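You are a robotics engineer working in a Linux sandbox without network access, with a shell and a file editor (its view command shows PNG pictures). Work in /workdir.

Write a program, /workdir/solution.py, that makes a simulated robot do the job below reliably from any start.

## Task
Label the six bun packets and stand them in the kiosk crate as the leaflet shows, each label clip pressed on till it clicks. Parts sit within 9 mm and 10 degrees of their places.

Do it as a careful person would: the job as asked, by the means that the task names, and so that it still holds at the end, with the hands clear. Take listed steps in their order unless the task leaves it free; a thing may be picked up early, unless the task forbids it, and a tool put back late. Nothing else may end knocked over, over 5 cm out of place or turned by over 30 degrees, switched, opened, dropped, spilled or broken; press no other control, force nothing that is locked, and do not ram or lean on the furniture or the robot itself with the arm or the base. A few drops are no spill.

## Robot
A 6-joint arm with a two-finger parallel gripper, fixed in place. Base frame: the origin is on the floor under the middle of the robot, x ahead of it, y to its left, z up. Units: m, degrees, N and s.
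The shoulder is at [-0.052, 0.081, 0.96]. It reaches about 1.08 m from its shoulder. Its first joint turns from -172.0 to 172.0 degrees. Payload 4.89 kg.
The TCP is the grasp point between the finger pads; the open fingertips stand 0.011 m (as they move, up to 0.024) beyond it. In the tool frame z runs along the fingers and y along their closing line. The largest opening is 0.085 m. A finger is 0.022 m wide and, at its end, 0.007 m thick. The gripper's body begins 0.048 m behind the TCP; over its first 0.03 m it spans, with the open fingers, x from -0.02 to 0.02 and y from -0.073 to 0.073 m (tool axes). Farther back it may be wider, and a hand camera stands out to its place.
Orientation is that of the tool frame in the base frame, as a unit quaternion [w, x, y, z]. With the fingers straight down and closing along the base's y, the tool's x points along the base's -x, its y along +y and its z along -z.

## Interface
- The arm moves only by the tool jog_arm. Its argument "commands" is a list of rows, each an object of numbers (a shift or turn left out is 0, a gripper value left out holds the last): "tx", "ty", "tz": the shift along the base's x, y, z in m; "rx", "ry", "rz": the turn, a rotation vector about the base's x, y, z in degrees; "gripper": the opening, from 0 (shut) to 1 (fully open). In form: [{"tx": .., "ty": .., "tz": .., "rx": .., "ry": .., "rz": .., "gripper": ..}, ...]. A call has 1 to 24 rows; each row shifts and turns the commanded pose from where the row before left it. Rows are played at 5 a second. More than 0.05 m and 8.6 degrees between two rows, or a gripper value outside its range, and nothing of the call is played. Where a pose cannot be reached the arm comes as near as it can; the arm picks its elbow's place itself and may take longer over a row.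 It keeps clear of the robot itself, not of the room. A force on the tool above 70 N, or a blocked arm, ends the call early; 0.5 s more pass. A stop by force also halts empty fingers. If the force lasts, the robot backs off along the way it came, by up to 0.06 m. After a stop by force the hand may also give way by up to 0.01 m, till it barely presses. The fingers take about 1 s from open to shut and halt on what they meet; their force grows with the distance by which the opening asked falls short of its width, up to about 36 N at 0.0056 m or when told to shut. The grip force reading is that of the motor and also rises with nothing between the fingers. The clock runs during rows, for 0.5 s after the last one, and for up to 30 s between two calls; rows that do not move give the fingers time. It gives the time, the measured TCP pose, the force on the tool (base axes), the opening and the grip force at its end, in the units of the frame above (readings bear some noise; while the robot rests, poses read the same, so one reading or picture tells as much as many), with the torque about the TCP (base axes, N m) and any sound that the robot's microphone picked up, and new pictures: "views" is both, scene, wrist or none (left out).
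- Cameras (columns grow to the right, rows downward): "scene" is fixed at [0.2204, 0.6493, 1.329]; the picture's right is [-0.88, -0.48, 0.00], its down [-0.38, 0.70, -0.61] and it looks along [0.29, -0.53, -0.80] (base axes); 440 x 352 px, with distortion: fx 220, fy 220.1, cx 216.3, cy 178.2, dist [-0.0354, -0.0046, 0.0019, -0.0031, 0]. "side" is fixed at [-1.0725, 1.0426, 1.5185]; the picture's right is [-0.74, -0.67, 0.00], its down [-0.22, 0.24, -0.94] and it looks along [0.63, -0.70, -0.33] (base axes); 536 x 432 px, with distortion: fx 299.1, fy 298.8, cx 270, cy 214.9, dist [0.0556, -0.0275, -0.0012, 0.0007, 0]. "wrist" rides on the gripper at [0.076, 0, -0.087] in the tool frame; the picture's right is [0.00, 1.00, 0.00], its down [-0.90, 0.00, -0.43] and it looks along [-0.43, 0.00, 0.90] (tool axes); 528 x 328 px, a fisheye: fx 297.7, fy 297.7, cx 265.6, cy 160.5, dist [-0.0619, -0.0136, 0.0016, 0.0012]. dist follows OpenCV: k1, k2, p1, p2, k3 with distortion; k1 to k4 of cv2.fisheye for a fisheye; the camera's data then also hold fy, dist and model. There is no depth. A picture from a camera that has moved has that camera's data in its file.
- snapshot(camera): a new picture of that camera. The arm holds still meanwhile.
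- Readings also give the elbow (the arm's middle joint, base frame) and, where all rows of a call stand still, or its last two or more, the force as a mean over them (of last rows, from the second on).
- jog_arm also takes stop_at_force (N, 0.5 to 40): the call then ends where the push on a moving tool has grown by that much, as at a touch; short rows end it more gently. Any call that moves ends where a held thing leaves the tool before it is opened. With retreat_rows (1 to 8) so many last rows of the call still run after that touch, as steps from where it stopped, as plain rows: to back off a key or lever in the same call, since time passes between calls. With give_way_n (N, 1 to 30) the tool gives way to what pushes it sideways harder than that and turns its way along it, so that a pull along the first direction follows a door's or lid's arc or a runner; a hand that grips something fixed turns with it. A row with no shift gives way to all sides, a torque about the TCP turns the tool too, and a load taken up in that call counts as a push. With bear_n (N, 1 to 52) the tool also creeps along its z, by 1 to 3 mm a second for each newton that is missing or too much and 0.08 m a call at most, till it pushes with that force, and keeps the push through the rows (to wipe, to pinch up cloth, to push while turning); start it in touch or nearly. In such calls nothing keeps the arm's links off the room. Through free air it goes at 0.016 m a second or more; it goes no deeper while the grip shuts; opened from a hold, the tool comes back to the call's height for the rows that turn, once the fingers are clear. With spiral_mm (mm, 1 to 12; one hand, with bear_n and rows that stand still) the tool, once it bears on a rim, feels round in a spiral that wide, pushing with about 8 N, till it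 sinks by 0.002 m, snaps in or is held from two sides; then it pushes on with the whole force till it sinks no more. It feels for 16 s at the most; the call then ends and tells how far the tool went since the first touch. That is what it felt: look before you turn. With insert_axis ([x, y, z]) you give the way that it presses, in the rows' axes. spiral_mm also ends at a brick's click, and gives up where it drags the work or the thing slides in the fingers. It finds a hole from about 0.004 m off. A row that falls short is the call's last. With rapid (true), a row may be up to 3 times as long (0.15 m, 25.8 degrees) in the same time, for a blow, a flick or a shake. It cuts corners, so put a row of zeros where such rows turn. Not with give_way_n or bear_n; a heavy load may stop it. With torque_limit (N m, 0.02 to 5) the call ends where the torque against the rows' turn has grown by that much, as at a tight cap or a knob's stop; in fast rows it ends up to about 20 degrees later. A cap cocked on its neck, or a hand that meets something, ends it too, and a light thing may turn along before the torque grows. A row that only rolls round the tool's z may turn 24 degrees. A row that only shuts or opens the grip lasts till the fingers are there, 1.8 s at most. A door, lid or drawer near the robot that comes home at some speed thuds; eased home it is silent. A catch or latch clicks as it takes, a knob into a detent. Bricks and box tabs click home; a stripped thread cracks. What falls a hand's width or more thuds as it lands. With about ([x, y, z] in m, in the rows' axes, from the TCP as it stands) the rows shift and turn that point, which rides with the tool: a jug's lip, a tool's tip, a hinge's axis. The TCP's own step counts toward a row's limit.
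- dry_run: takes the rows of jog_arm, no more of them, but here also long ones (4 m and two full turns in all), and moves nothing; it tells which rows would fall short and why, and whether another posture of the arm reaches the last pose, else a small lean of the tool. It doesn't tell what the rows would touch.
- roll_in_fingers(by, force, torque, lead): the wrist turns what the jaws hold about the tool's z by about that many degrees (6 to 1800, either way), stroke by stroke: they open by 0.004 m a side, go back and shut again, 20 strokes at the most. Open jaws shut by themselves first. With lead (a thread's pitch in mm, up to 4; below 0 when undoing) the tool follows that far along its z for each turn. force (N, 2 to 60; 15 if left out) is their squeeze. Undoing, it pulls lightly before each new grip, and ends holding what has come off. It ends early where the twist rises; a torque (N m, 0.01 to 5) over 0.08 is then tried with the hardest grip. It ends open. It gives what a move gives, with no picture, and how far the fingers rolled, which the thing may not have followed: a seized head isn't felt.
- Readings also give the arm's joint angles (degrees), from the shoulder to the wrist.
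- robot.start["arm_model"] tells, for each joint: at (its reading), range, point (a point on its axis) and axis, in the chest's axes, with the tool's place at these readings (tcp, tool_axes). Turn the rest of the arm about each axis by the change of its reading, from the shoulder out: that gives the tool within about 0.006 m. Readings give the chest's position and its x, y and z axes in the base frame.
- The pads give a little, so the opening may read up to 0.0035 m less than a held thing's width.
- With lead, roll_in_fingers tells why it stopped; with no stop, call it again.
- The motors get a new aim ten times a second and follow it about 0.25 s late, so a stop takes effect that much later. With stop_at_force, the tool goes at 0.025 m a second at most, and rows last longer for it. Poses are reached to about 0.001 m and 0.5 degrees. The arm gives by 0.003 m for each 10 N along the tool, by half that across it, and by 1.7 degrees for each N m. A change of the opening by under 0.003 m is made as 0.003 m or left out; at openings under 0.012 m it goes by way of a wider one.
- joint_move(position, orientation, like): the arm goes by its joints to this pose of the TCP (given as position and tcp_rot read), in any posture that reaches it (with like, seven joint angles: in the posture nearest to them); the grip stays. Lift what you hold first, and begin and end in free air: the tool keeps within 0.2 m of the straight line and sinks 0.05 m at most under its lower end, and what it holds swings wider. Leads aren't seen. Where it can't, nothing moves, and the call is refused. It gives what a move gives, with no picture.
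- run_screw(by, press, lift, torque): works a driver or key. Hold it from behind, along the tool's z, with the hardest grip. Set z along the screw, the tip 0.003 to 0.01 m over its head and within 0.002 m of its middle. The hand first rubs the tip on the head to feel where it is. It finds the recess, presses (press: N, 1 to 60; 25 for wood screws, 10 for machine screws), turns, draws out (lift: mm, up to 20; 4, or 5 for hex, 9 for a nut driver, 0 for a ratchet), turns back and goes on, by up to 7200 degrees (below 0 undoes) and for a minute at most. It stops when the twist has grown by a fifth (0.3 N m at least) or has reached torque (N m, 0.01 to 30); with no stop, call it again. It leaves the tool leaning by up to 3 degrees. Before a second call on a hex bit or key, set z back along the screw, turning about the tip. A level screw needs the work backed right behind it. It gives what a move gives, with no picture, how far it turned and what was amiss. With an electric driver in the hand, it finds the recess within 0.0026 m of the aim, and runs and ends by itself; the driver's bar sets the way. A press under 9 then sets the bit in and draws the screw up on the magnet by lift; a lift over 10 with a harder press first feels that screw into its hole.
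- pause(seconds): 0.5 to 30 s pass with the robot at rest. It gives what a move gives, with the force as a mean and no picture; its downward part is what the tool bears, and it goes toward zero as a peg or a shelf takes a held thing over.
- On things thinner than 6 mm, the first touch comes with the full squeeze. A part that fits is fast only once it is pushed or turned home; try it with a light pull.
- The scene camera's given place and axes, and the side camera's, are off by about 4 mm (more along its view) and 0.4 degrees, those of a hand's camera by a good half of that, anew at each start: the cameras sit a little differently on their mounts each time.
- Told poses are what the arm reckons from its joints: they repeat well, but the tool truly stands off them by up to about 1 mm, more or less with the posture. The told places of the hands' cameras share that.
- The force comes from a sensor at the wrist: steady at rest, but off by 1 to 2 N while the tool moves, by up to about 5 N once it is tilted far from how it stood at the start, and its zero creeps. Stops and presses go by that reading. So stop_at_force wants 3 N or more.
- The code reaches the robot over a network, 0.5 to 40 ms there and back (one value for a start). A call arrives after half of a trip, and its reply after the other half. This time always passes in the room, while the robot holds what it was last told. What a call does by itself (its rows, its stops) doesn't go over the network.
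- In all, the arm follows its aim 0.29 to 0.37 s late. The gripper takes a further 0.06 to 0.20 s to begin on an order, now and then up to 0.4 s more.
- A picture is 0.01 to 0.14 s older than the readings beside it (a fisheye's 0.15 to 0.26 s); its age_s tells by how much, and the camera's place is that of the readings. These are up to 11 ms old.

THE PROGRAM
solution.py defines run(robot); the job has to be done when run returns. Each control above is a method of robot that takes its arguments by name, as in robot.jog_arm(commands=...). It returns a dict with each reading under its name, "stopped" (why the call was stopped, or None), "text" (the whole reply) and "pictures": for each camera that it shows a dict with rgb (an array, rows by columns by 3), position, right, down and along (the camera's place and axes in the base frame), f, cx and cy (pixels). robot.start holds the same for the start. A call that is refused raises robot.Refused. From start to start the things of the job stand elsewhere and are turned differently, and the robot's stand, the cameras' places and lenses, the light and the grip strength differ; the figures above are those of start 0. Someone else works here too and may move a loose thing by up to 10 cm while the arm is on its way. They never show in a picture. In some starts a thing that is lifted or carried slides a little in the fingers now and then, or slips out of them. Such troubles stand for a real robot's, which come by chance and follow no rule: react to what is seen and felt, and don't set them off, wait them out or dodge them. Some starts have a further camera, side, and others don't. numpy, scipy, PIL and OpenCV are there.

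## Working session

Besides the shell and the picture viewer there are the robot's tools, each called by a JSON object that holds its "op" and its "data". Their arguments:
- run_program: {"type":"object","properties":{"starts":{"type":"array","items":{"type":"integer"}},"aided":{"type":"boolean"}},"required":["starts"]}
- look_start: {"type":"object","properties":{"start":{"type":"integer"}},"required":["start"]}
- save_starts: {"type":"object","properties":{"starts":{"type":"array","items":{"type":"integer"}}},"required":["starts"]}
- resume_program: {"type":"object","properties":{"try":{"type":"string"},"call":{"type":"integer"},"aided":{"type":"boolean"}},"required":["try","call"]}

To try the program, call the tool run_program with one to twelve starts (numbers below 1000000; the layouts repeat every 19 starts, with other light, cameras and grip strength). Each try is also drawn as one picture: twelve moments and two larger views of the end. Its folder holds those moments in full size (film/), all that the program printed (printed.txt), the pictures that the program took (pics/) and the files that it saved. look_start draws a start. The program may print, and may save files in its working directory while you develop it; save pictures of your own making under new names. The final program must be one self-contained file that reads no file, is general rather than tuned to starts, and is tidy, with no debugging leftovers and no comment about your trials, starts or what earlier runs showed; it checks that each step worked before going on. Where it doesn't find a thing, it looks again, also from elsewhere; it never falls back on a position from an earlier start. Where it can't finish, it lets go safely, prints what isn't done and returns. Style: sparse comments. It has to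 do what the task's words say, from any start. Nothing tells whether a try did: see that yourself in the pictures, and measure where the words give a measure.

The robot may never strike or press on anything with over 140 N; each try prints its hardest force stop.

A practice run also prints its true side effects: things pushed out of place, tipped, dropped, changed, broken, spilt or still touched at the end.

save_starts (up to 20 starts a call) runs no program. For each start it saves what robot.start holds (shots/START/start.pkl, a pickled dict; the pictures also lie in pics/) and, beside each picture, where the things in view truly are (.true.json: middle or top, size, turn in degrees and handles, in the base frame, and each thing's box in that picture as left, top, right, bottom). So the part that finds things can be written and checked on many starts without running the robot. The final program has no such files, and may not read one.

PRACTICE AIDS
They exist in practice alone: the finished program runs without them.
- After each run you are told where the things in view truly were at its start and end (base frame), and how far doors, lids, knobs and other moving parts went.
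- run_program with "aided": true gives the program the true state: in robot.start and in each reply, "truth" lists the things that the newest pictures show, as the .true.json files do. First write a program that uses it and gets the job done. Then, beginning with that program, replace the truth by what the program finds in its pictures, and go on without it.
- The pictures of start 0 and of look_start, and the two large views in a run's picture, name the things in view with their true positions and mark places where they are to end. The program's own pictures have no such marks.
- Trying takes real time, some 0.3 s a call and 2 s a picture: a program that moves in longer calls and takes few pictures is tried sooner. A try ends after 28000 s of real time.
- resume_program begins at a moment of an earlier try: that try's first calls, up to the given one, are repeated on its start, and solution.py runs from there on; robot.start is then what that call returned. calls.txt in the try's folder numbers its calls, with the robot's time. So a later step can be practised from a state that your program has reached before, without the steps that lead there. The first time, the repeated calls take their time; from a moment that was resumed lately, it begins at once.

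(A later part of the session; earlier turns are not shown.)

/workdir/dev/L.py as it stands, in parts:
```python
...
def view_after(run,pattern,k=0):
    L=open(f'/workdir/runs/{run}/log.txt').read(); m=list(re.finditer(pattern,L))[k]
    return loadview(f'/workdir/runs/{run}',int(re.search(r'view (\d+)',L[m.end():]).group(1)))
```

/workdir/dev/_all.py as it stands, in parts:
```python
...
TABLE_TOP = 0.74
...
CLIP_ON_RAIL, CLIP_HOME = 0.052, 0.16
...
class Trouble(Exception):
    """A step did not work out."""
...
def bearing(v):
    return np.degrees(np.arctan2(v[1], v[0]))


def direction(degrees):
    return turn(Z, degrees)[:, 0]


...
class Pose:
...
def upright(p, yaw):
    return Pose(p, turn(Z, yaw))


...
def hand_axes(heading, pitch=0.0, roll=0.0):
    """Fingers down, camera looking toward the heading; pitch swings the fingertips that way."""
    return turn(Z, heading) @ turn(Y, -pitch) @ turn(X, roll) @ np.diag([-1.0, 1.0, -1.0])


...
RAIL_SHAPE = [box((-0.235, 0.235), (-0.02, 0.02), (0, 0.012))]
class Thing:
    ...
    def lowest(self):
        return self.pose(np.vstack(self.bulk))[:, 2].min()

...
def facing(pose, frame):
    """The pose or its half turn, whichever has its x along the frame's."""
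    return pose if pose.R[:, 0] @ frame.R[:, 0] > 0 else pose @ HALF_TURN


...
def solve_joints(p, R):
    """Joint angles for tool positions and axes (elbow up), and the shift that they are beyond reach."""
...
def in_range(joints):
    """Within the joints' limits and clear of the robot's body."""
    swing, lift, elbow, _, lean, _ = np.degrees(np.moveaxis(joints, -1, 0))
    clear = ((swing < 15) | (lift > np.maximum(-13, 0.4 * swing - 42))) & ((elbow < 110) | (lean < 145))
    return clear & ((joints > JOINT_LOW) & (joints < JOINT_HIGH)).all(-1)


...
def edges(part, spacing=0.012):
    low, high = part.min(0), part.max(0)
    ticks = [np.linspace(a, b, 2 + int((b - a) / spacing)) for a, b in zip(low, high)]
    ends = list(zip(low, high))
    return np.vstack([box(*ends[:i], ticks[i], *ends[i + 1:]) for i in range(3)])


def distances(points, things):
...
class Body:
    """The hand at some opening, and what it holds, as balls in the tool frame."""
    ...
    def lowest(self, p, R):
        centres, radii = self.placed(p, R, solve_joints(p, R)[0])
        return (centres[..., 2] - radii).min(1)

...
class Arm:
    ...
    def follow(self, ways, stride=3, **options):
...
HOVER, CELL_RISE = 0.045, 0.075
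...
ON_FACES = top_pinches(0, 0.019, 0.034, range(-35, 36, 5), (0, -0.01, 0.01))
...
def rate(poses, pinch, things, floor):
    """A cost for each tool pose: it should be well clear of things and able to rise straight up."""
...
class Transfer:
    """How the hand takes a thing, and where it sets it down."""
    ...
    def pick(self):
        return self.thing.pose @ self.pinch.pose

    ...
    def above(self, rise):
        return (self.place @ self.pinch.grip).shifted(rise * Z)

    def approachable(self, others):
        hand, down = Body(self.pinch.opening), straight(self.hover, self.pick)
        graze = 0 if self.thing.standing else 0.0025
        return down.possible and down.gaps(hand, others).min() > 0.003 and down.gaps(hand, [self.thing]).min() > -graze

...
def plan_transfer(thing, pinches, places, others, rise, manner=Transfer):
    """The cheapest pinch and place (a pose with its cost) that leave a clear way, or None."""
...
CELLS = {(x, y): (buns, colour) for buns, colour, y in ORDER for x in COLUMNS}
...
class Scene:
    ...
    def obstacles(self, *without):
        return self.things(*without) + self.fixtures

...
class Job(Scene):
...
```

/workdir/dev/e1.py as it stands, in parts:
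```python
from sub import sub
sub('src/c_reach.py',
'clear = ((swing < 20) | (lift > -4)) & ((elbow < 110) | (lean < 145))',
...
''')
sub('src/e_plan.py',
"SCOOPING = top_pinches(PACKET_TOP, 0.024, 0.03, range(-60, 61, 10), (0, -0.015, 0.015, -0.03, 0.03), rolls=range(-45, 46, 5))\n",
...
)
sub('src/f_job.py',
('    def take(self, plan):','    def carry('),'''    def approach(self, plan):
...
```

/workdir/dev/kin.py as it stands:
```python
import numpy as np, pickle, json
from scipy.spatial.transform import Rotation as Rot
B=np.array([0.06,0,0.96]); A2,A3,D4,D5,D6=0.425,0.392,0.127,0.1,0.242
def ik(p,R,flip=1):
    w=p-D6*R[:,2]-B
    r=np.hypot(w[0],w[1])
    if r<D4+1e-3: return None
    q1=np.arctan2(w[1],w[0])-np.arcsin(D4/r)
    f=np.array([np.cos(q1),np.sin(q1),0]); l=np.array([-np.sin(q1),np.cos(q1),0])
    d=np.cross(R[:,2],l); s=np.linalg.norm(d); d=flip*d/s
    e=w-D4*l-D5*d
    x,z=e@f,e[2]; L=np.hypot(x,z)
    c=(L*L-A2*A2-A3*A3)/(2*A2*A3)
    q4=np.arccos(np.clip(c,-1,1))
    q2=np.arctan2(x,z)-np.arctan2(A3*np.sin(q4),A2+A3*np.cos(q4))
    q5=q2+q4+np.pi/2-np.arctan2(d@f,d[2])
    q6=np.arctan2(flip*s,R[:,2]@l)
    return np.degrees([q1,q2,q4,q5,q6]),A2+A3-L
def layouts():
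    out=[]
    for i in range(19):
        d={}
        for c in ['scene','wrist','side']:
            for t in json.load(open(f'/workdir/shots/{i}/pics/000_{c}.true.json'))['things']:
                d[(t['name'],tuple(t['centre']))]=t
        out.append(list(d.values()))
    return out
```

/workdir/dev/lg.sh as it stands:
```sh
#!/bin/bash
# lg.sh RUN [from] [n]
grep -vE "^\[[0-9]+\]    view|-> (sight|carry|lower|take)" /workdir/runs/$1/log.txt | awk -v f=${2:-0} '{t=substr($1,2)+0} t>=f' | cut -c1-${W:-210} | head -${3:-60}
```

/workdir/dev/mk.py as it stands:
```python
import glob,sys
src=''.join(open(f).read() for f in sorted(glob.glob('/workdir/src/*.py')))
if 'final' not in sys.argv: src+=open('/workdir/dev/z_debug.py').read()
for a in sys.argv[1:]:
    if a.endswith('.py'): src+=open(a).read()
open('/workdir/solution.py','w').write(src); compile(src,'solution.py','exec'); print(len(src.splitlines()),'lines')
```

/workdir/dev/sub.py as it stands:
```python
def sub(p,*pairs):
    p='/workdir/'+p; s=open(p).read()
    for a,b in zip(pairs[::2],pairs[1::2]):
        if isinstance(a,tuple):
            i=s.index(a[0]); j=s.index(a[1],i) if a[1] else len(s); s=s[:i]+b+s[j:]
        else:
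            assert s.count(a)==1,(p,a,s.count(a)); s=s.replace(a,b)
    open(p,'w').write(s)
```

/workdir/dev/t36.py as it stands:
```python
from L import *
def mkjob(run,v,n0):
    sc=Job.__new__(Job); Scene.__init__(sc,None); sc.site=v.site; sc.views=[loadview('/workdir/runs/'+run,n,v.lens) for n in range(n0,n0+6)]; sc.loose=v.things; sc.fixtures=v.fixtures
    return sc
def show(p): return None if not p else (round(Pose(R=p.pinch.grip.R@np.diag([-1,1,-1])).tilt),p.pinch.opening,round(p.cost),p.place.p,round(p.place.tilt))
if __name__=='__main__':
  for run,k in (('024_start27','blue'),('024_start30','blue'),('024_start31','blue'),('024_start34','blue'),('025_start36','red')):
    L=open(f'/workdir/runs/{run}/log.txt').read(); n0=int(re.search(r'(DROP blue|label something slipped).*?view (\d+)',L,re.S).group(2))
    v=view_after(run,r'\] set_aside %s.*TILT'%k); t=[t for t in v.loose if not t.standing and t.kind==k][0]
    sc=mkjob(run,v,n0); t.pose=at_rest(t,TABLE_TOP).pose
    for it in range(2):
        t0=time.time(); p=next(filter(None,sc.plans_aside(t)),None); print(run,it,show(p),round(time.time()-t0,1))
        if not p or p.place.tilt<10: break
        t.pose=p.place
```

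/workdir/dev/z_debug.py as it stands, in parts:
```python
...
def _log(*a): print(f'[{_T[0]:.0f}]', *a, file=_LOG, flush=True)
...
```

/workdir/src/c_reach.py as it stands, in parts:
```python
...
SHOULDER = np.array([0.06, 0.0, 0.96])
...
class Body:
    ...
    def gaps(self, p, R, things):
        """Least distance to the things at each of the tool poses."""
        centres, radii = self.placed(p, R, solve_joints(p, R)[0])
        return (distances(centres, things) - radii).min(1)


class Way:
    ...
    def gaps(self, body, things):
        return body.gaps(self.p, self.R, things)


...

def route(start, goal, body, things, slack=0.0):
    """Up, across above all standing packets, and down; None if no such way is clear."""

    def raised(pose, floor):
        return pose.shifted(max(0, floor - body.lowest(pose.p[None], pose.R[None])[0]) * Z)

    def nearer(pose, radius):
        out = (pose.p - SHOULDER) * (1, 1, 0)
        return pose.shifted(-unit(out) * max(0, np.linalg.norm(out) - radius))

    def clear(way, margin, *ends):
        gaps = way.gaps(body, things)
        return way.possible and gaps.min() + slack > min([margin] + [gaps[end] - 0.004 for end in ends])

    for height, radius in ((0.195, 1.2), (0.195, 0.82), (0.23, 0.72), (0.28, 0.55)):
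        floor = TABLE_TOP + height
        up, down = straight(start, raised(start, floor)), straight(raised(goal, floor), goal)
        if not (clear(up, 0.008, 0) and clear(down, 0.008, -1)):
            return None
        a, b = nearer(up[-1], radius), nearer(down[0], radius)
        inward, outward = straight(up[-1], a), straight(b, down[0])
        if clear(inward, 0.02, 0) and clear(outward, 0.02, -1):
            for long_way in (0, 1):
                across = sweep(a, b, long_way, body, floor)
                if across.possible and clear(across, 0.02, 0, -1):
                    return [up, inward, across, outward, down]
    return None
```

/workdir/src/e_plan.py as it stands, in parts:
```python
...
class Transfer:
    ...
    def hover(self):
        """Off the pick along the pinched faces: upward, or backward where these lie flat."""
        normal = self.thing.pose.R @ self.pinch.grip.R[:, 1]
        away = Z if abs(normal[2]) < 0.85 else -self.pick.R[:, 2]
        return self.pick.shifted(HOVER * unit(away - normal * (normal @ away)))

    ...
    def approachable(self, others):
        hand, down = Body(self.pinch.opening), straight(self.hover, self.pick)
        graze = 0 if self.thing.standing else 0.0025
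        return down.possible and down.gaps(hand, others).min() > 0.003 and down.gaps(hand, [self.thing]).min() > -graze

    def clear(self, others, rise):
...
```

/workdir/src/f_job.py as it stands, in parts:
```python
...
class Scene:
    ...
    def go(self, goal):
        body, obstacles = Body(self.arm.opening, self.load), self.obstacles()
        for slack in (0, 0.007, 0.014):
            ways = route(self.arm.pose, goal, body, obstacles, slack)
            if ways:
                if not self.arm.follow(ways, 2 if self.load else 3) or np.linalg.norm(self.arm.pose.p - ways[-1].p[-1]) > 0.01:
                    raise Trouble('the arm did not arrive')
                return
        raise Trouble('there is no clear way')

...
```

View /workdir/v/a.png

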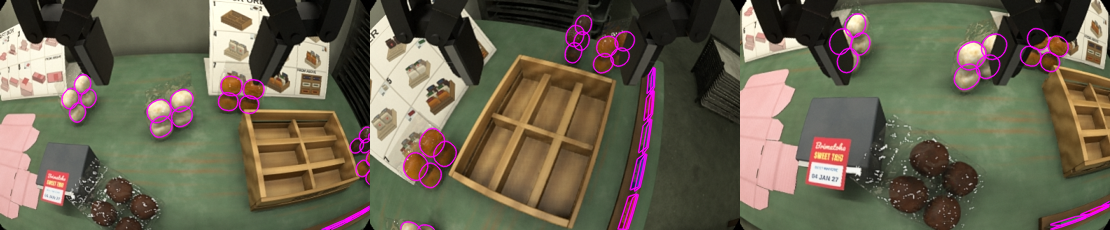

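```bash
cd /workdir/dev; cat > /tmp/e.py <<'E'
from sub import sub
sub('src/c_reach.py', "def route(start, goal,", '''def neutral(point):
    """An easy pose of the hand, high between the shoulder and the point."""
    heading = bearing(point - SHOULDER)
    return Pose(SHOULDER + 0.6 * direction(heading) + 0.15 * Z, hand_axes(heading))


def route(start, goal,''')
sub('src/e_plan.py',
 "        return down.possible and down.gaps(hand, others).min() > 0.003 and down.gaps(hand, [self.thing]).min() > -graze\n",
 "        return (down.possible and down.gaps(hand, others).min() > 0.003 and down.gaps(hand, [self.thing]).min() > -graze\n"
 "                and route(neutral(self.hover.p), self.hover, hand, others + [self.thing], 0.007) is not None)\n")
sub('src/f_job.py',
 ("        for slack in (0, 0.007, 0.014):", "        raise Trouble('there is no clear way')"), '''        for slack, stops in itertools.product((0, 0.007, 0.014), ([], [neutral(goal.p)])):
            poses = [self.arm.pose, *stops, goal]
            legs = [route(a, b, body, obstacles, slack) for a, b in zip(poses, poses[1:])]
            if all(legs):
                whole = self.arm.follow(sum(legs, []), 2 if self.load else 3)
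                if not whole or np.linalg.norm(self.arm.pose.p - legs[-1][-1].p[-1]) > 0.01:
                    raise Trouble('the arm did not arrive')
                return
''')
E
python3 -c "
import sys; sys.path.insert(0,'.'); exec(open('/tmp/e.py').read())"; cat t18.py | head -40; python3 t36.py | cut -c1-100
```

```text
from L import *
from kin import layouts
import sys
CR={}
for i in range(10):
    T=pickle.load(open(f'/workdir/runs/009_start{i}/truth.pkl','rb')); CR[i]=things(T)
Ls=layouts()
tilt=lambda q:Pose(R=q.pinch.grip.R@np.diag([-1,1,-1])).tilt
for i in range(19):
    th=CR.get(i) or things([t for t in Ls[i] if 'size' in t])
    cr=[t for t in th if t.kind=='wood']
    if not cr: print(i,'no crate'); continue
    cr=cr[0]; fx=fixtures(cr.pose,cr.pose@Pose((0,.2,0))); t0=time.time(); out=[]
    for p in [t for t in th if t.kind in BUN_KINDS and t.look is not RAIL_SHAPE]:
        y=ORDER[BUN_KINDS.index(p.kind)][2]; others=[t for t in th if t is not p]+fx
        pl=[plan_transfer(p,SQUARE,[(cr.pose@Pose((x,y,CRATE_FLOOR))@f,0) for f in (Pose(),HALF_TURN)],others,CELL_RISE) for x in COLUMNS]
        s=f'{p.kind[:3]} '+'/'.join(f'{tilt(q):.0f}' if q else '-' for q in pl)
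        if not any(pl):
            grid=level_grid(cr.pose,(-0.6,0.28),(-0.18,0.3),0,0.02).reshape(-1,3)
            room=np.min([distances(grid+z*Z,others) for z in (0.01,0.05)],0); far=np.linalg.norm((grid-SHOULDER)[:,:2],axis=1)
            costs=500*np.maximum(0.11-room,0)+200*np.maximum(far-0.83,0); costs[(room<0.075)|(far>0.93)]=np.inf
            spots=[(upright(grid[k],bearing(grid[k]-SHOULDER)+a+f),costs[k]) for k in ranked(costs,60) for a in (-30,0,30) for f in (0,180)]
            q=plan_transfer(p,SKEWED,spots,others,HOVER)
            s+=f' ASIDE '+(f'tilt {tilt(q):.0f} skew {wrap((q.pick@q.load.pose).yaw-p.pose.yaw,180):.0f} {"low" if q.pick.R[2,0]<0 else "top"}' if q else 'NONE')
        out.append(s)
    print(i,round(time.time()-t0,1),' | '.join(out))
024_start27 0 (75, 0.082, 13, array([0.5043, 0.2501, 0.7427]), 95) 2.0
024_start27 1 (40, 0.082, 15, array([0.5043, 0.2501, 0.77  ]), 0) 0.2
024_start30 0 (105, 0.082, 16, array([0.6157, 0.3411, 0.7427]), 95) 1.5
024_start30 1 (40, 0.082, 20, array([0.6157, 0.3693, 0.77  ]), 0) 0.5
024_start31 0 (120, 0.082, 8, array([0.5153, 0.6924, 0.7427]), 95) 2.8
024_start31 1 (50, 0.082, 9, array([0.5294, 0.6782, 0.77  ]), 0) 0.3
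024_start34 0 (50, 0.082, 4, array([0.6428, 0.5924, 0.77  ]), 0) 0.3
025_start36 0 (90, 0.082, 27, array([0.5438, 0.4071, 0.7427]), 95) 3.2
025_start36 1 (40, 0.082, 3, array([0.5438, 0.4071, 0.77  ]), 0) 0.3
```

```bash
cd /workdir/dev; python3 t18.py | cut -c1-150; cat > moved.py <<'E'


# ======== MOVED HOOK (development only): falsifies where things are believed to be, as if they had been moved since
_rng = [None]; _count = [0]
_take = Job.take
def _mtake(self, plan):
    if _rng[0] is None: _rng[0] = np.random.default_rng(int(self.arm.robot.start['pictures']['wrist']['rgb'].sum()) + 1)
    rng, t = _rng[0], plan.thing
    if _count[0] < 3 and self.failures == 0 and t.standing and rng.random() < 0.6:
        old = t.pose
        for _ in range(60):
            d = rng.choice([0.015, 0.03, 0.05, 0.08, 0.1])
            t.pose = upright(old.p + d * direction(rng.uniform(0, 360)), old.yaw + rng.uniform(-25, 25))
            if distances(t.pose(np.vstack([edges(p) for p in t.bulk])), self.obstacles(t)).min() > 0.01 and rate([plan.pick], plan.pinch, self.obstacles(t), 0.74)[0] < np.inf and plan.approachable(self.obstacles(t)):
                _count[0] += 1; _log('   DROP belief moved', t.kind, d); break
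        else: t.pose = old
    return _take(self, plan)
Job.take = _mtake
def _steps(self):
    return [(s, k) for s, d in ((self.fill, self.placed), (self.label, self.labelled)) for k in list(CELLS)[:2] if k not in d]
Job.open_steps = _steps
Job.finish = lambda self: None
E
cd ..; python3 dev/mk.py dev/moved.py
```

```text
0 2.3 gol 35/35 | gol -/- ASIDE tilt 50 skew 24 top | sug -/- ASIDE tilt 60 skew -20 low | sug 0/0 | coc 20/0 | coc 20/0
1 1.1 gol 0/0 | gol 15/15 | sug -/- ASIDE tilt 55 skew 0 top | sug 0/0 | coc 0/0 | coc 25/25
2 1.2 gol 5/5 | gol 5/5 | sug 35/35 | sug 0/0 | coc 20/0 | coc 20/20
3 1.4 gol 0/0 | gol 10/10 | sug 35/35 | sug 0/0 | coc 10/0 | coc 25/25
4 1.0 gol 0/0 | gol 0/0 | sug -/- ASIDE tilt 50 skew -16 low | sug 0/0 | coc 35/35 | coc 35/35
5 1.2 gol 0/0 | gol 0/0 | sug 20/20 | sug 0/0 | coc 0/0 | coc 0/0
6 1.2 gol 0/0 | gol 5/5 | sug 35/35 | sug 0/0 | coc 0/0 | coc 0/0
7 1.5 gol 0/0 | gol 5/5 | sug -/- ASIDE tilt 55 skew -4 top | sug 0/0 | coc 20/0 | coc -/- ASIDE tilt 50 skew 48 top
8 1.1 gol 0/0 | gol 10/10 | sug -/- ASIDE tilt 50 skew 8 low | sug 0/0 | coc 15/0 | coc 25/25
9 1.3 gol 0/0 | gol 20/20 | sug -/- ASIDE tilt 45 skew 4 top | sug 0/0 | coc 10/0 | coc 20/20
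10 1.4 gol 0/0 | gol 0/0 | sug -/- ASIDE tilt 50 skew -8 top | sug 0/0 | coc 0/0 | coc 20/20
11 1.3 gol 0/0 | gol 0/0 | sug -/- ASIDE tilt 55 skew -8 top | sug 0/0 | coc 0/0 | coc 15/15
12 1.2 gol 0/0 | gol -/- ASIDE tilt 60 skew 8 top | sug 35/35 | sug 0/0 | coc 15/0 | coc 20/20
13 no crate
14 1.1 gol 0/0 | gol 0/0 | sug 10/10 | sug 0/0 | coc 0/0 | coc 0/0
15 no crate
16 no crate
17 no crate
18 no crate
1696 lines
```

{"op": "run_program", "data": {"starts": [46,47,48,49], "aided": true}}

```text
start 46: the program ran to its end; ended at 1389 s after 752 calls; force stops 0; side effects: none; picture: runs/028_start46/film.png
truly, at the start (base frame, m): golden bun packet middle [0.769, 0.409, 0.819], turned 24.0 degrees; golden bun packet middle [0.956, -0.14, 0.819], turned -48.0 degrees; sugared bun packet middle [1.091, -0.012, 0.819], turned -52.0 degrees; sugared bun packet middle [0.647, 0.313, 0.819], turned -17.0 degrees; cocoa bun packet middle [0.572, 0.24, 0.819], turned -49.0 degrees; cocoa bun packet middle [1.031, -0.097, 0.819], turned -45.0 degrees; red label clip middle [0.798, -0.106, 0.777], turned -49.0 degrees; red label clip middle [0.647, 0.065, 0.777], turned -49.0 degrees; green label clip middle [0.597, 0.122, 0.777], turned -49.0 degrees; green label clip middle [0.748, -0.049, 0.777], turned -49.0 degrees; blue label clip middle [0.697, 0.008, 0.777], turned -49.0 degrees; blue label clip middle [0.848, -0.163, 0.777], turned -49.0 degrees; label rail middle [0.722, -0.021, 0.765], turned -49.0 degrees; wooden kiosk crate middle [0.87, 0.113, 0.776], turned -45.0 degrees
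truly, at the end (base frame, m): golden bun packet middle [0.73, 0.481, 0.819], turned -144.0 degrees; golden bun packet middle [0.787, 0.368, 0.819], turned 27.0 degrees; sugared bun packet middle [0.658, 0.582, 0.819], turned 48.0 degrees; sugared bun packet middle [0.531, 0.678, 0.819], turned 55.0 degrees; cocoa bun packet middle [0.97, 0.114, 0.827], turned -45.0 degrees; cocoa bun packet middle [0.872, 0.214, 0.827], turned -45.0 degrees; red label clip middle [0.798, -0.106, 0.777], turned -49.0 degrees; red label clip middle [0.647, 0.065, 0.777], turned -49.0 degrees; green label clip middle [0.597, 0.122, 0.777], turned -49.0 degrees; green label clip middle [0.748, -0.049, 0.777], turned -49.0 degrees; blue label clip middle [0.831, 0.165, 0.752], turned -40.0 degrees; blue label clip middle [0.97, 0.114, 0.893], turned -45.0 degrees; leaflet middle [1.069, 0.376, 0.873], turned -42.0 degrees; wooden kiosk crate middle [0.87, 0.113, 0.776], turned -45.0 degrees; label feeder middle [0.457, 0.457, 0.777], turned -45.0 degrees; red sticker middle [0.423, 0.423, 0.815], turned -45.0 degrees
truly, parts that move: gift box right inner wall turns from 90 (shut) to 0 (open) degrees: 0 at the start, 0 to 0 on the way, 0 at the end; gift box right wall top turns from 90 (shut) to 0 (open) degrees: 0 at the start, 0 to 0 on the way, 0 at the end; gift box right lid wing turns from 90 (shut) to 0 (open) degrees: 0 at the start, 0 to 0 on the way, 0 at the end; gift box right back ear turns from 90 (shut) to 0 (open) degrees: 0 at the start, 0 to 0 on the way, 0 at the end; gift box tuck flap turns from 90 (shut) to 0 (open) degrees: -0 at the start, -0 to -0 on the way, -0 at the end
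Stopped: no blue clip can be reached.

start 47: the program ran to its end; ended at 493 s after 259 calls; force stops 0; side effects: none; picture: runs/028_start47/film.png
truly, at the start (base frame, m): golden bun packet middle [0.699, 0.408, 0.819], turned 157.0 degrees; golden bun packet middle [0.994, -0.077, 0.819], turned -127.0 degrees; sugared bun packet middle [1.054, 0.096, 0.819], turned 126.0 degrees; sugared bun packet middle [0.731, 0.56, 0.819], turned -99.0 degrees; cocoa bun packet middle [0.533, 0.408, 0.819], turned 69.0 degrees; cocoa bun packet middle [1.008, 0.046, 0.819], turned -43.0 degrees; red label clip middle [0.834, -0.003, 0.777], turned -46.0 degrees; red label clip middle [0.675, 0.161, 0.777], turned -46.0 degrees; green label clip middle [0.622, 0.215, 0.777], turned -46.0 degrees; green label clip middle [0.781, 0.052, 0.777], turned -46.0 degrees; blue label clip middle [0.728, 0.106, 0.777], turned -46.0 degrees; blue label clip middle [0.887, -0.057, 0.777], turned -46.0 degrees; red sticker middle [0.387, 0.529, 0.815], turned -45.0 degrees; label feeder middle [0.421, 0.563, 0.777], turned -45.0 degrees; gift box right front ear middle [0.189, 0.612, 0.741], turned to -0.0 degrees (shut 90.0, open 0.0); gift box right inner wall middle [0.293, 0.619, 0.741], turned to 0.0 degrees (shut 90.0, open 0.0)
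truly, at the end (base frame, m): golden bun packet middle [0.699, 0.408, 0.819], turned 157.0 degrees; golden bun packet middle [0.994, -0.077, 0.819], turned -127.0 degrees; sugared bun packet middle [0.607, 0.644, 0.819], turned -100.0 degrees; sugared bun packet middle [0.731, 0.56, 0.819], turned -99.0 degrees; cocoa bun packet middle [0.933, 0.223, 0.827], turned -44.0 degrees; cocoa bun packet middle [0.835, 0.321, 0.827], turned -45.0 degrees; red label clip middle [0.834, -0.003, 0.777], turned -46.0 degrees; red label clip middle [0.674, 0.16, 0.777], turned -46.0 degrees; green label clip middle [0.621, 0.214, 0.777], turned -46.0 degrees; green label clip middle [0.781, 0.051, 0.777], turned -46.0 degrees; blue label clip middle [0.835, 0.321, 0.893], turned -45.0 degrees; blue label clip middle [0.933, 0.223, 0.893], turned -45.0 degrees; wooden kiosk crate middle [0.834, 0.22, 0.776], turned -45.0 degrees; leaflet middle [1.106, 0.374, 0.873], turned -45.0 degrees; label rail middle [0.754, 0.079, 0.765], turned -46.0 degrees
truly, parts that move: gift box right front ear turns from 90 (shut) to 0 (open) degrees: -0 at the start, -0 to -0 on the way, -0 at the end; gift box right inner wall turns from 90 (shut) to 0 (open) degrees: 0 at the start, 0 to 0 on the way, 0 at the end; gift box right lid wing turns from 90 (shut) to 0 (open) degrees: 0 at the start, 0 to 0 on the way, 0 at the end; gift box right wall top turns from 90 (shut) to 0 (open) degrees: 0 at the start, 0 to 0 on the way, 0 at the end

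start 48: the program ran to its end; ended at 389 s after 213 calls; force stops 0; side effects: none; picture: runs/028_start48/film.png
truly, at the start (base frame, m): golden bun packet middle [0.667, 0.628, 0.819], turned -167.0 degrees; golden bun packet middle [0.901, -0.057, 0.819], turned 52.0 degrees; sugared bun packet middle [1.017, 0.117, 0.819], turned 83.0 degrees; sugared bun packet middle [0.68, 0.488, 0.819], turned 51.0 degrees; cocoa bun packet middle [0.546, 0.419, 0.819], turned -123.0 degrees; cocoa bun packet middle [0.925, 0.357, 0.819], turned -30.0 degrees; red label clip middle [0.751, 0.034, 0.777], turned -44.0 degrees; red label clip middle [0.587, 0.193, 0.777], turned -44.0 degrees; green label clip middle [0.533, 0.246, 0.777], turned -44.0 degrees; green label clip middle [0.697, 0.087, 0.777], turned -44.0 degrees; blue label clip middle [0.642, 0.14, 0.777], turned -44.0 degrees; blue label clip middle [0.806, -0.018, 0.777], turned -44.0 degrees; label rail middle [0.669, 0.114, 0.765], turned -44.0 degrees; wooden kiosk crate middle [0.799, 0.255, 0.776], turned -45.0 degrees
truly, at the end (base frame, m): golden bun packet middle [0.667, 0.628, 0.819], turned -167.0 degrees; golden bun packet middle [0.901, -0.057, 0.819], turned 52.0 degrees; sugared bun packet middle [0.53, 0.722, 0.819], turned 27.0 degrees; sugared bun packet middle [0.68, 0.488, 0.819], turned 51.0 degrees; cocoa bun packet middle [0.899, 0.258, 0.827], turned 135.0 degrees; cocoa bun packet middle [0.803, 0.354, 0.827], turned -45.0 degrees; red label clip middle [0.751, 0.034, 0.777], turned -44.0 degrees; red label clip middle [0.587, 0.193, 0.777], turned -44.0 degrees; green label clip middle [0.533, 0.246, 0.777], turned -44.0 degrees; green label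 clip middle [0.697, 0.087, 0.777], turned -44.0 degrees; blue label clip middle [0.803, 0.354, 0.893], turned -45.0 degrees; blue label clip middle [0.899, 0.258, 0.893], turned -45.0 degrees; wooden kiosk crate middle [0.799, 0.255, 0.776], turned -45.0 degrees; leaflet middle [1.042, 0.468, 0.873], turned -43.0 degrees; label rail middle [0.669, 0.114, 0.765], turned -44.0 degrees
truly, parts that move: gift box right lid wing turns from 90 (shut) to 0 (open) degrees: 0 at the start, 0 to 0 on the way, 0 at the end; gift box right inner wall turns from 90 (shut) to 0 (open) degrees: 0 at the start, 0 to 0 on the way, 0 at the end; gift box right outer wall turns from 90 (shut) to 0 (open) degrees: 0 at the start, 0 to 0 on the way, 0 at the end

start 49: the program ran to its end; ended at 320 s after 175 calls; force stops 0; side effects: none; picture: runs/028_start49/film.png
truly, at the start (base frame, m): golden bun packet middle [0.819, 0.4, 0.819], turned 126.0 degrees; golden bun packet middle [0.91, -0.054, 0.819], turned 95.0 degrees; sugared bun packet middle [1.048, 0.108, 0.819], turned -103.0 degrees; sugared bun packet middle [0.655, 0.475, 0.819], turned -11.0 degrees; cocoa bun packet middle [0.575, 0.331, 0.819], turned -19.0 degrees; cocoa bun packet middle [0.986, 0.002, 0.819], turned -50.0 degrees; red label clip middle [0.756, -0.051, 0.777], turned -46.0 degrees; red label clip middle [0.596, 0.112, 0.777], turned -46.0 degrees; green label clip middle [0.543, 0.166, 0.777], turned -46.0 degrees; green label clip middle [0.703, 0.004, 0.777], turned -46.0 degrees; blue label clip middle [0.649, 0.058, 0.777], turned -46.0 degrees; blue label clip middle [0.809, -0.105, 0.777], turned -46.0 degrees; red sticker middle [0.352, 0.494, 0.815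], turned -45.0 degrees; label feeder middle [0.386, 0.528, 0.777], turned -45.0 degrees
truly, at the end (base frame, m): golden bun packet middle [0.819, 0.4, 0.819], turned 126.0 degrees; golden bun packet middle [0.91, -0.054, 0.819], turned 95.0 degrees; sugared bun packet middle [0.516, 0.688, 0.819], turned -153.0 degrees; sugared bun packet middle [0.655, 0.475, 0.819], turned -11.0 degrees; cocoa bun packet middle [0.899, 0.186, 0.827], turned -45.0 degrees; cocoa bun packet middle [0.802, 0.284, 0.827], turned -45.0 degrees; red label clip middle [0.756, -0.051, 0.777], turned -46.0 degrees; red label clip middle [0.596, 0.112, 0.777], turned -46.0 degrees; green label clip middle [0.543, 0.166, 0.777], turned -46.0 degrees; green label clip middle [0.703, 0.004, 0.777], turned -46.0 degrees; blue label clip middle [0.802, 0.284, 0.893], turned -45.0 degrees; blue label clip middle [0.899, 0.186, 0.893], turned -46.0 degrees; wooden kiosk crate middle [0.799, 0.184, 0.776], turned -45.0 degrees; leaflet middle [1.024, 0.409, 0.873], turned -45.0 degrees; label rail middle [0.676, 0.031, 0.765], turned -46.0 degrees
truly, parts that move: gift box right inner wall turns from 90 (shut) to 0 (open) degrees: 0 at the start, 0 to 0 on the way, 0 at the end; gift box right lid wing turns from 90 (shut) to 0 (open) degrees: 0 at the start, 0 to 0 on the way, 0 at the end; gift box right back ear turns from 90 (shut) to 0 (open) degrees: 0 at the start, 0 to 0 on the way, 0 at the end; gift box right wall top turns from 90 (shut) to 0 (open) degrees: 0 at the start, 0 to 0 on the way, 0 at the end
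```

```bash
cd /workdir; for s in 46 47 48; do echo == $s; grep -E "!!|OFF|set_aside|examine|tip_up|reply|back_off|DROP" runs/028_start$s/log.txt | grep -v "heard: snap" | grep -vE "!! (fill|label|set_aside)|> set_aside True|\] examine"| cut -c1-170 | head -18; done
```

```text
== 46
[34] set_aside sugared@[ 1.091 -0.011  0.74 ]
[67]    reply ['heard: thud', 'stopped in row 21: the held thing left the tool; the commanded pose is now the measured one'] [0.6022 0.5783 1.0905] [ 0.3 -3.1 -0.1]
[67]   !! carry something slipped out of the fingers
[75]    OFF sugared bun packet [0.658, 0.582, 0.819] yaw 48.0 tilt 0 by 0.267
[113]   -> examine False missing ['sugared'] last ['cocoa@[ 1.032 -0.097  0.74 ]']  
[129]   -> examine True missing [] last ['sugared@[0.658 0.582 0.74 ]'] [0.6579 0.5825 0.819 ] 
[168]    DROP belief moved cocoa 0.015
[174]    OFF cocoa bun packet [1.031, -0.097, 0.819] yaw -45.0 tilt 0 by 0.016
[174]   !! sight a cocoa packet has been moved
[174]   !! take a cocoa packet has been moved
[220]   -> examine True missing [] last ['cocoa@[ 1.032 -0.097  0.74 ]'] [ 1.0317 -0.0971  0.819 ] 
[274]    DROP belief moved blue 0.015
[282]    OFF blue label clip [0.697, 0.008, 0.777] yaw -49.0 tilt 0 by 0.015
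[282]   !! sight a blue clip has been moved
[282]   !! take a blue clip has been moved
[337]   -> examine True missing [] last ['blue@[0.698 0.008 0.793]'] [0.6977 0.0082 0.7779] 
[392]    DROP belief moved blue 0.05
[399]   !! sight a blue clip has been moved
== 47
[31] set_aside sugared@[1.055 0.098 0.74 ]
[31]    DROP belief moved sugared 0.015
[45]    OFF sugared bun packet [1.054, 0.096, 0.819] yaw 126.0 tilt 0 by 0.015
[45]   !! sight a sugared packet has been moved
[45]   !! take a sugared packet has been moved
[93]   -> examine True missing [] last ['sugared@[1.053 0.097 0.74 ]'] [1.0534 0.0972 0.819 ] 
[93] set_aside sugared@[1.053 0.097 0.74 ]
[189]    DROP belief moved cocoa 0.015
[194]    OFF cocoa bun packet [1.008, 0.046, 0.819] yaw -43.0 tilt 0 by 0.015
[194]   !! sight a cocoa packet has been moved
[194]   !! take a cocoa packet has been moved
[243]   -> examine True missing [] last ['cocoa@[1.007 0.045 0.74 ]'] [1.0074 0.0452 0.819 ] 
[289]    DROP belief moved blue 0.08
[298]    OFF blue label clip [0.887, -0.057, 0.777] yaw -46.0 tilt 0 by 0.081
[298]   !! sight a blue clip has been moved
[298]   !! take a blue clip has been moved
[355]   -> examine True missing [] last ['blue@[ 0.887 -0.058  0.795]'] [ 0.8869 -0.0578  0.7795] 
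[410] set_aside blue@[0.728 0.106 0.792]
== 48
[31] set_aside sugared@[1.018 0.118 0.74 ]
[160]    DROP belief moved blue 0.05
[170]    OFF blue label clip [0.642, 0.14, 0.777] yaw -44.0 tilt 0 by 0.050
[170]   !! sight a blue clip has been moved
[170]   !! take a blue clip has been moved
[227]   -> examine True missing [] last ['blue@[0.643 0.14  0.794]'] [0.6434 0.1404 0.7786] 
[279]    DROP belief moved blue 0.015
[287]   !! sight a blue clip has been moved
[287]   !! take a blue clip has been moved
[344]   -> examine True missing [] last ['blue@[0.643 0.14  0.794]'] [0.6435 0.1402 0.7788] 
```

```bash
cd /workdir; W=170 dev/lg.sh 028_start46 399 44; W=170 dev/lg.sh 028_start47 395 8
```

```text
[399]   !! sight a blue clip has been moved
[399]   !! take a blue clip has been moved
[399]   !! label a blue clip has been moved
[399] free_hand
[399] survey
[425] examine blue [ 0.7104 -0.0025  0.765 ]
[456]   -> examine True missing [] last ['blue@[0.698 0.008 0.793]'] [0.6976 0.0083 0.7779] 
[456]   -> survey missing [] placed 2 crate [0.8699 0.1136 0.74  ] -45.0 mount [-0.0011 -0.001   0.0021] cpu 14
[456] label (-0.069, 0.072)
[467] take blue@[0.698 0.008 0.793] pitch 0 open 0.034 mis 0 cost 0 to [0.872 0.214 0.908]
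[485]    reply ['heard: thud', 'stopped in row 21: the held thing left the tool; the commanded pose is now the measured one'] [0.8627 0.1974 0.9712] [-0.4  0.8 -0.1]
[485]   !! carry something slipped out of the fingers
[485]   !! label something slipped out of the fingers
[485] free_hand
[485] survey
[493]    OFF blue label clip [0.831, 0.165, 0.752] yaw -40.0 tilt 94 by 0.203
[511] examine blue [0.8237 0.1784 0.745 ]
[541]   -> examine True missing [] last ['blue@[0.84  0.177 0.751] TILT 95 z [ 0.64  0.76 -0.08]'] [0.8308 0.1654 0.7519] 
[541]   -> survey missing [] placed 2 crate [0.8697 0.1136 0.74  ] -45.0 mount [-0.0011 -0.001   0.0021] cpu 13
[541] label (-0.069, 0.072)
[551] set_aside blue@[0.84  0.177 0.751] TILT 95 z [ 0.64  0.76 -0.08]
[551]   -> set_aside False 
[551] set_aside sugared@[0.648 0.314 0.74 ]
[551] take sugared@[0.648 0.314 0.74 ] pitch 0 open 0.07 mis 0 cost 7 to [0.532 0.678 0.74 ]
[588]   -> set_aside True 
[588] set_aside blue@[0.84  0.177 0.751] TILT 95 z [ 0.64  0.76 -0.08]
[588]   -> set_aside False 
[588] set_aside golden@[0.769 0.409 0.74 ]
[588] take golden@[0.769 0.409 0.74 ] pitch 0 open 0.07 mis 0 cost 10 to [0.545 0.296 0.74 ]
[620]   -> set_aside True 
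[620] set_aside blue@[0.84  0.177 0.751] TILT 95 z [ 0.64  0.76 -0.08]
[620]   -> set_aside False 
[620] set_aside golden@[0.546 0.296 0.74 ]
[620] take golden@[0.546 0.296 0.74 ] pitch 0 open 0.07 mis 0 cost 13 to [0.644 0.254 0.74 ]
[647]   -> set_aside True 
[647] set_aside blue@[0.84  0.177 0.751] TILT 95 z [ 0.64  0.76 -0.08]
[647]   -> set_aside False 
[647] set_aside golden@[0.645 0.254 0.74 ]
[647] take golden@[0.645 0.254 0.74 ] pitch 0 open 0.07 mis 0 cost 12 to [0.545 0.296 0.74 ]
[678]   -> set_aside True 
[678]   !! label no blue clip can be reached
[678] free_hand
[678] survey
[702] examine blue [0.8237 0.1784 0.745 ]
[400]    reply ['heard: snap'] [0.9282 0.2256 0.9178] [ 0.07 -0.45 14.01]
[401]   -> push clicks 1 z 0.9179 peak 14.01 
[404] label (-0.069, 0.072)
[410] set_aside blue@[0.728 0.106 0.792]
[410] take blue@[0.728 0.106 0.792] pitch 0 open 0.028 mis 10 cost 8 to [0.51  0.376 0.77 ]
[455]   -> set_aside True 
[455] take blue@[0.51  0.376 0.77 ] pitch 0 open 0.034 mis 0 cost 0 to [0.835 0.32  0.908]
[489]    reply ['heard: snap'] [0.8348 0.3197 0.9144] [ 0.  -0.6 -0.7]
```

```bash
cd /workdir/dev; cat > t42.py <<'E'
from t36 import *
v=view_after('028_start47',r'\[404\] label'); 
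clip=[t for t in v.loose if t.kind=='blue'][0]; crate=[t for t in v.things if t.kind=='wood'][0]
pk=[t for t in v.things if t.kind=='cocoa' and t.look is not RAIL_SHAPE]
for t in v.things: print(t.kind,t.pose.p,round(t.pose.yaw),round(t.pose.tilt,1))
others=[t for t in v.things if t is not clip]+v.fixtures
clip.pose=facing(clip.pose,crate.pose)
for p in pk:
    place=p.pose@Pose((0,0,CLIP_HOME))
    c=rate([clip.pose@q.pose for q in ON_FACES],ON_FACES[0],others,clip.lowest); e=rate([place@q.grip for q in ON_FACES],ON_FACES[0],others,TABLE_TOP)
    print(np.isfinite(c).sum(),np.isfinite(e).sum(),np.isfinite(c+e).sum(),show(plan_transfer(clip,ON_FACES,[(place,0)],others,HOVER)))
    for k in np.flatnonzero(np.isfinite(c+e))[:4]:
        pl=Transfer(clip,ON_FACES[k],place,0); loaded=Body(0.005,pl.load); pick=pl.pick
        corners=clip.pose(np.vstack([edges(part) for part in clip.bulk]))
        print('  ',pl.approachable(others),loaded.gaps(pick.p[None],pick.R[None],others),distances(corners,others).min(),route(pick,pl.above(HOVER),loaded,others) is not None)
E
python3 t42.py
```

```text
wood [0.834  0.2192 0.74  ] -45 0.0
cocoa [0.7281 0.1058 0.74  ] -46 0.0
cocoa [0.9313 0.2228 0.748 ] -45 0.0
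cocoa [0.8369 0.3175 0.748 ] -45 0.0
blue [0.9313 0.2228 0.908 ] -45 0.0
blue [0.728 0.106 0.792] -46 0.0
green [0.7816 0.0508 0.792 ] -46 0.0
green [0.6213 0.2155 0.792 ] -46 0.0
red [0.6749 0.1602 0.792 ] -46 0.0
red [ 0.8345 -0.0037  0.792 ] -46 0.0
golden [ 0.9911 -0.0757  0.74  ] 54 0.0
sugared [0.7312 0.559  0.74  ] 82 0.0
sugared [0.6066 0.6459 0.74  ] 81 0.0
golden [0.6987 0.4077 0.74  ] -23 0.0
0 44 0 None
0 76 0 None
```

```bash
cd /workdir/dev; cat >> t42.py <<'E'
P=[clip.pose@q.pose for q in ON_FACES]; p=np.array([q.p for q in P]); R=np.array([q.R for q in P]); j,b=solve_joints(p,R)
print(in_range(j).sum(),b.any(1).sum(),(Body(0.034).lowest(p,R)>clip.lowest+0.0012).sum())
for o in others: print(o.kind,o.pose.p,Body(0.034).gaps(p,R,[o]).max().round(3),len(o.bulk),np.vstack(o.bulk).max(0))
E
python3 t42.py | tail -18; grep -n "rail" L.py z_debug.py | cut -c1-160 | head
```

```text
0 44 0 None
0 76 0 None
90 0 90
wood [0.834  0.2192 0.74  ] 0.003 7 [0.145  0.108  0.0695]
cocoa [0.7281 0.1058 0.74  ] 0.022 1 [0.235 0.02  0.012]
cocoa [0.9313 0.2228 0.748 ] 0.153 3 [0.057 0.021 0.158]
cocoa [0.8369 0.3175 0.748 ] 0.154 3 [0.057 0.021 0.158]
blue [0.9313 0.2228 0.908 ] 0.154 2 [0.031 0.005 0.   ]
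green [0.7816 0.0508 0.792 ] 0.051 2 [0.031 0.005 0.   ]
green [0.6213 0.2155 0.792 ] 0.125 2 [0.031 0.005 0.   ]
red [0.6749 0.1602 0.792 ] 0.05 2 [0.031 0.005 0.   ]
red [ 0.8345 -0.0037  0.792 ] 0.125 2 [0.031 0.005 0.   ]
golden [ 0.9911 -0.0757  0.74  ] 0.154 3 [0.057 0.021 0.158]
sugared [0.7312 0.559  0.74  ] 0.154 3 [0.057 0.021 0.158]
sugared [0.6066 0.6459 0.74  ] 0.154 3 [0.057 0.021 0.158]
golden [0.6987 0.4077 0.74  ] 0.154 3 [0.057 0.021 0.158]
grey [0.8351 0.2198 0.74  ] 0.154 2 [1.  0.7 1.2]
paper [1.0387 0.3075 0.74  ] 0.154 1 [0.215 0.2   0.335]
L.py:26:        elif 'rail' in n: out.append(Thing('cocoa',upright([*c[:2],0.74],t['yaw']),RAIL_SHAPE,RAIL_SHAPE))
L.py:48:        if t[3]=='rail': return Thing(t[0],Pose(t[1],t[2]),RAIL_SHAPE,RAIL_SHAPE)
z_debug.py:25:    pz = lambda t: (t.kind, t.pose.p, t.pose.R, 'rail' if t in j.rail else 'loose' if t in j.loose else '')
z_debug.py:33:        if j.rail and ('packet' in t['name'] or 'clip' in t['name'] or 'crate' in t['name']):
z_debug.py:34:            cs = [q.pose([0, 0, 0.079 if k in BUN_KINDS else 0.036 if k == 'wooden' else -0.015]) for q in mine if q.kind == {'wooden': 'wood'}.ge
```

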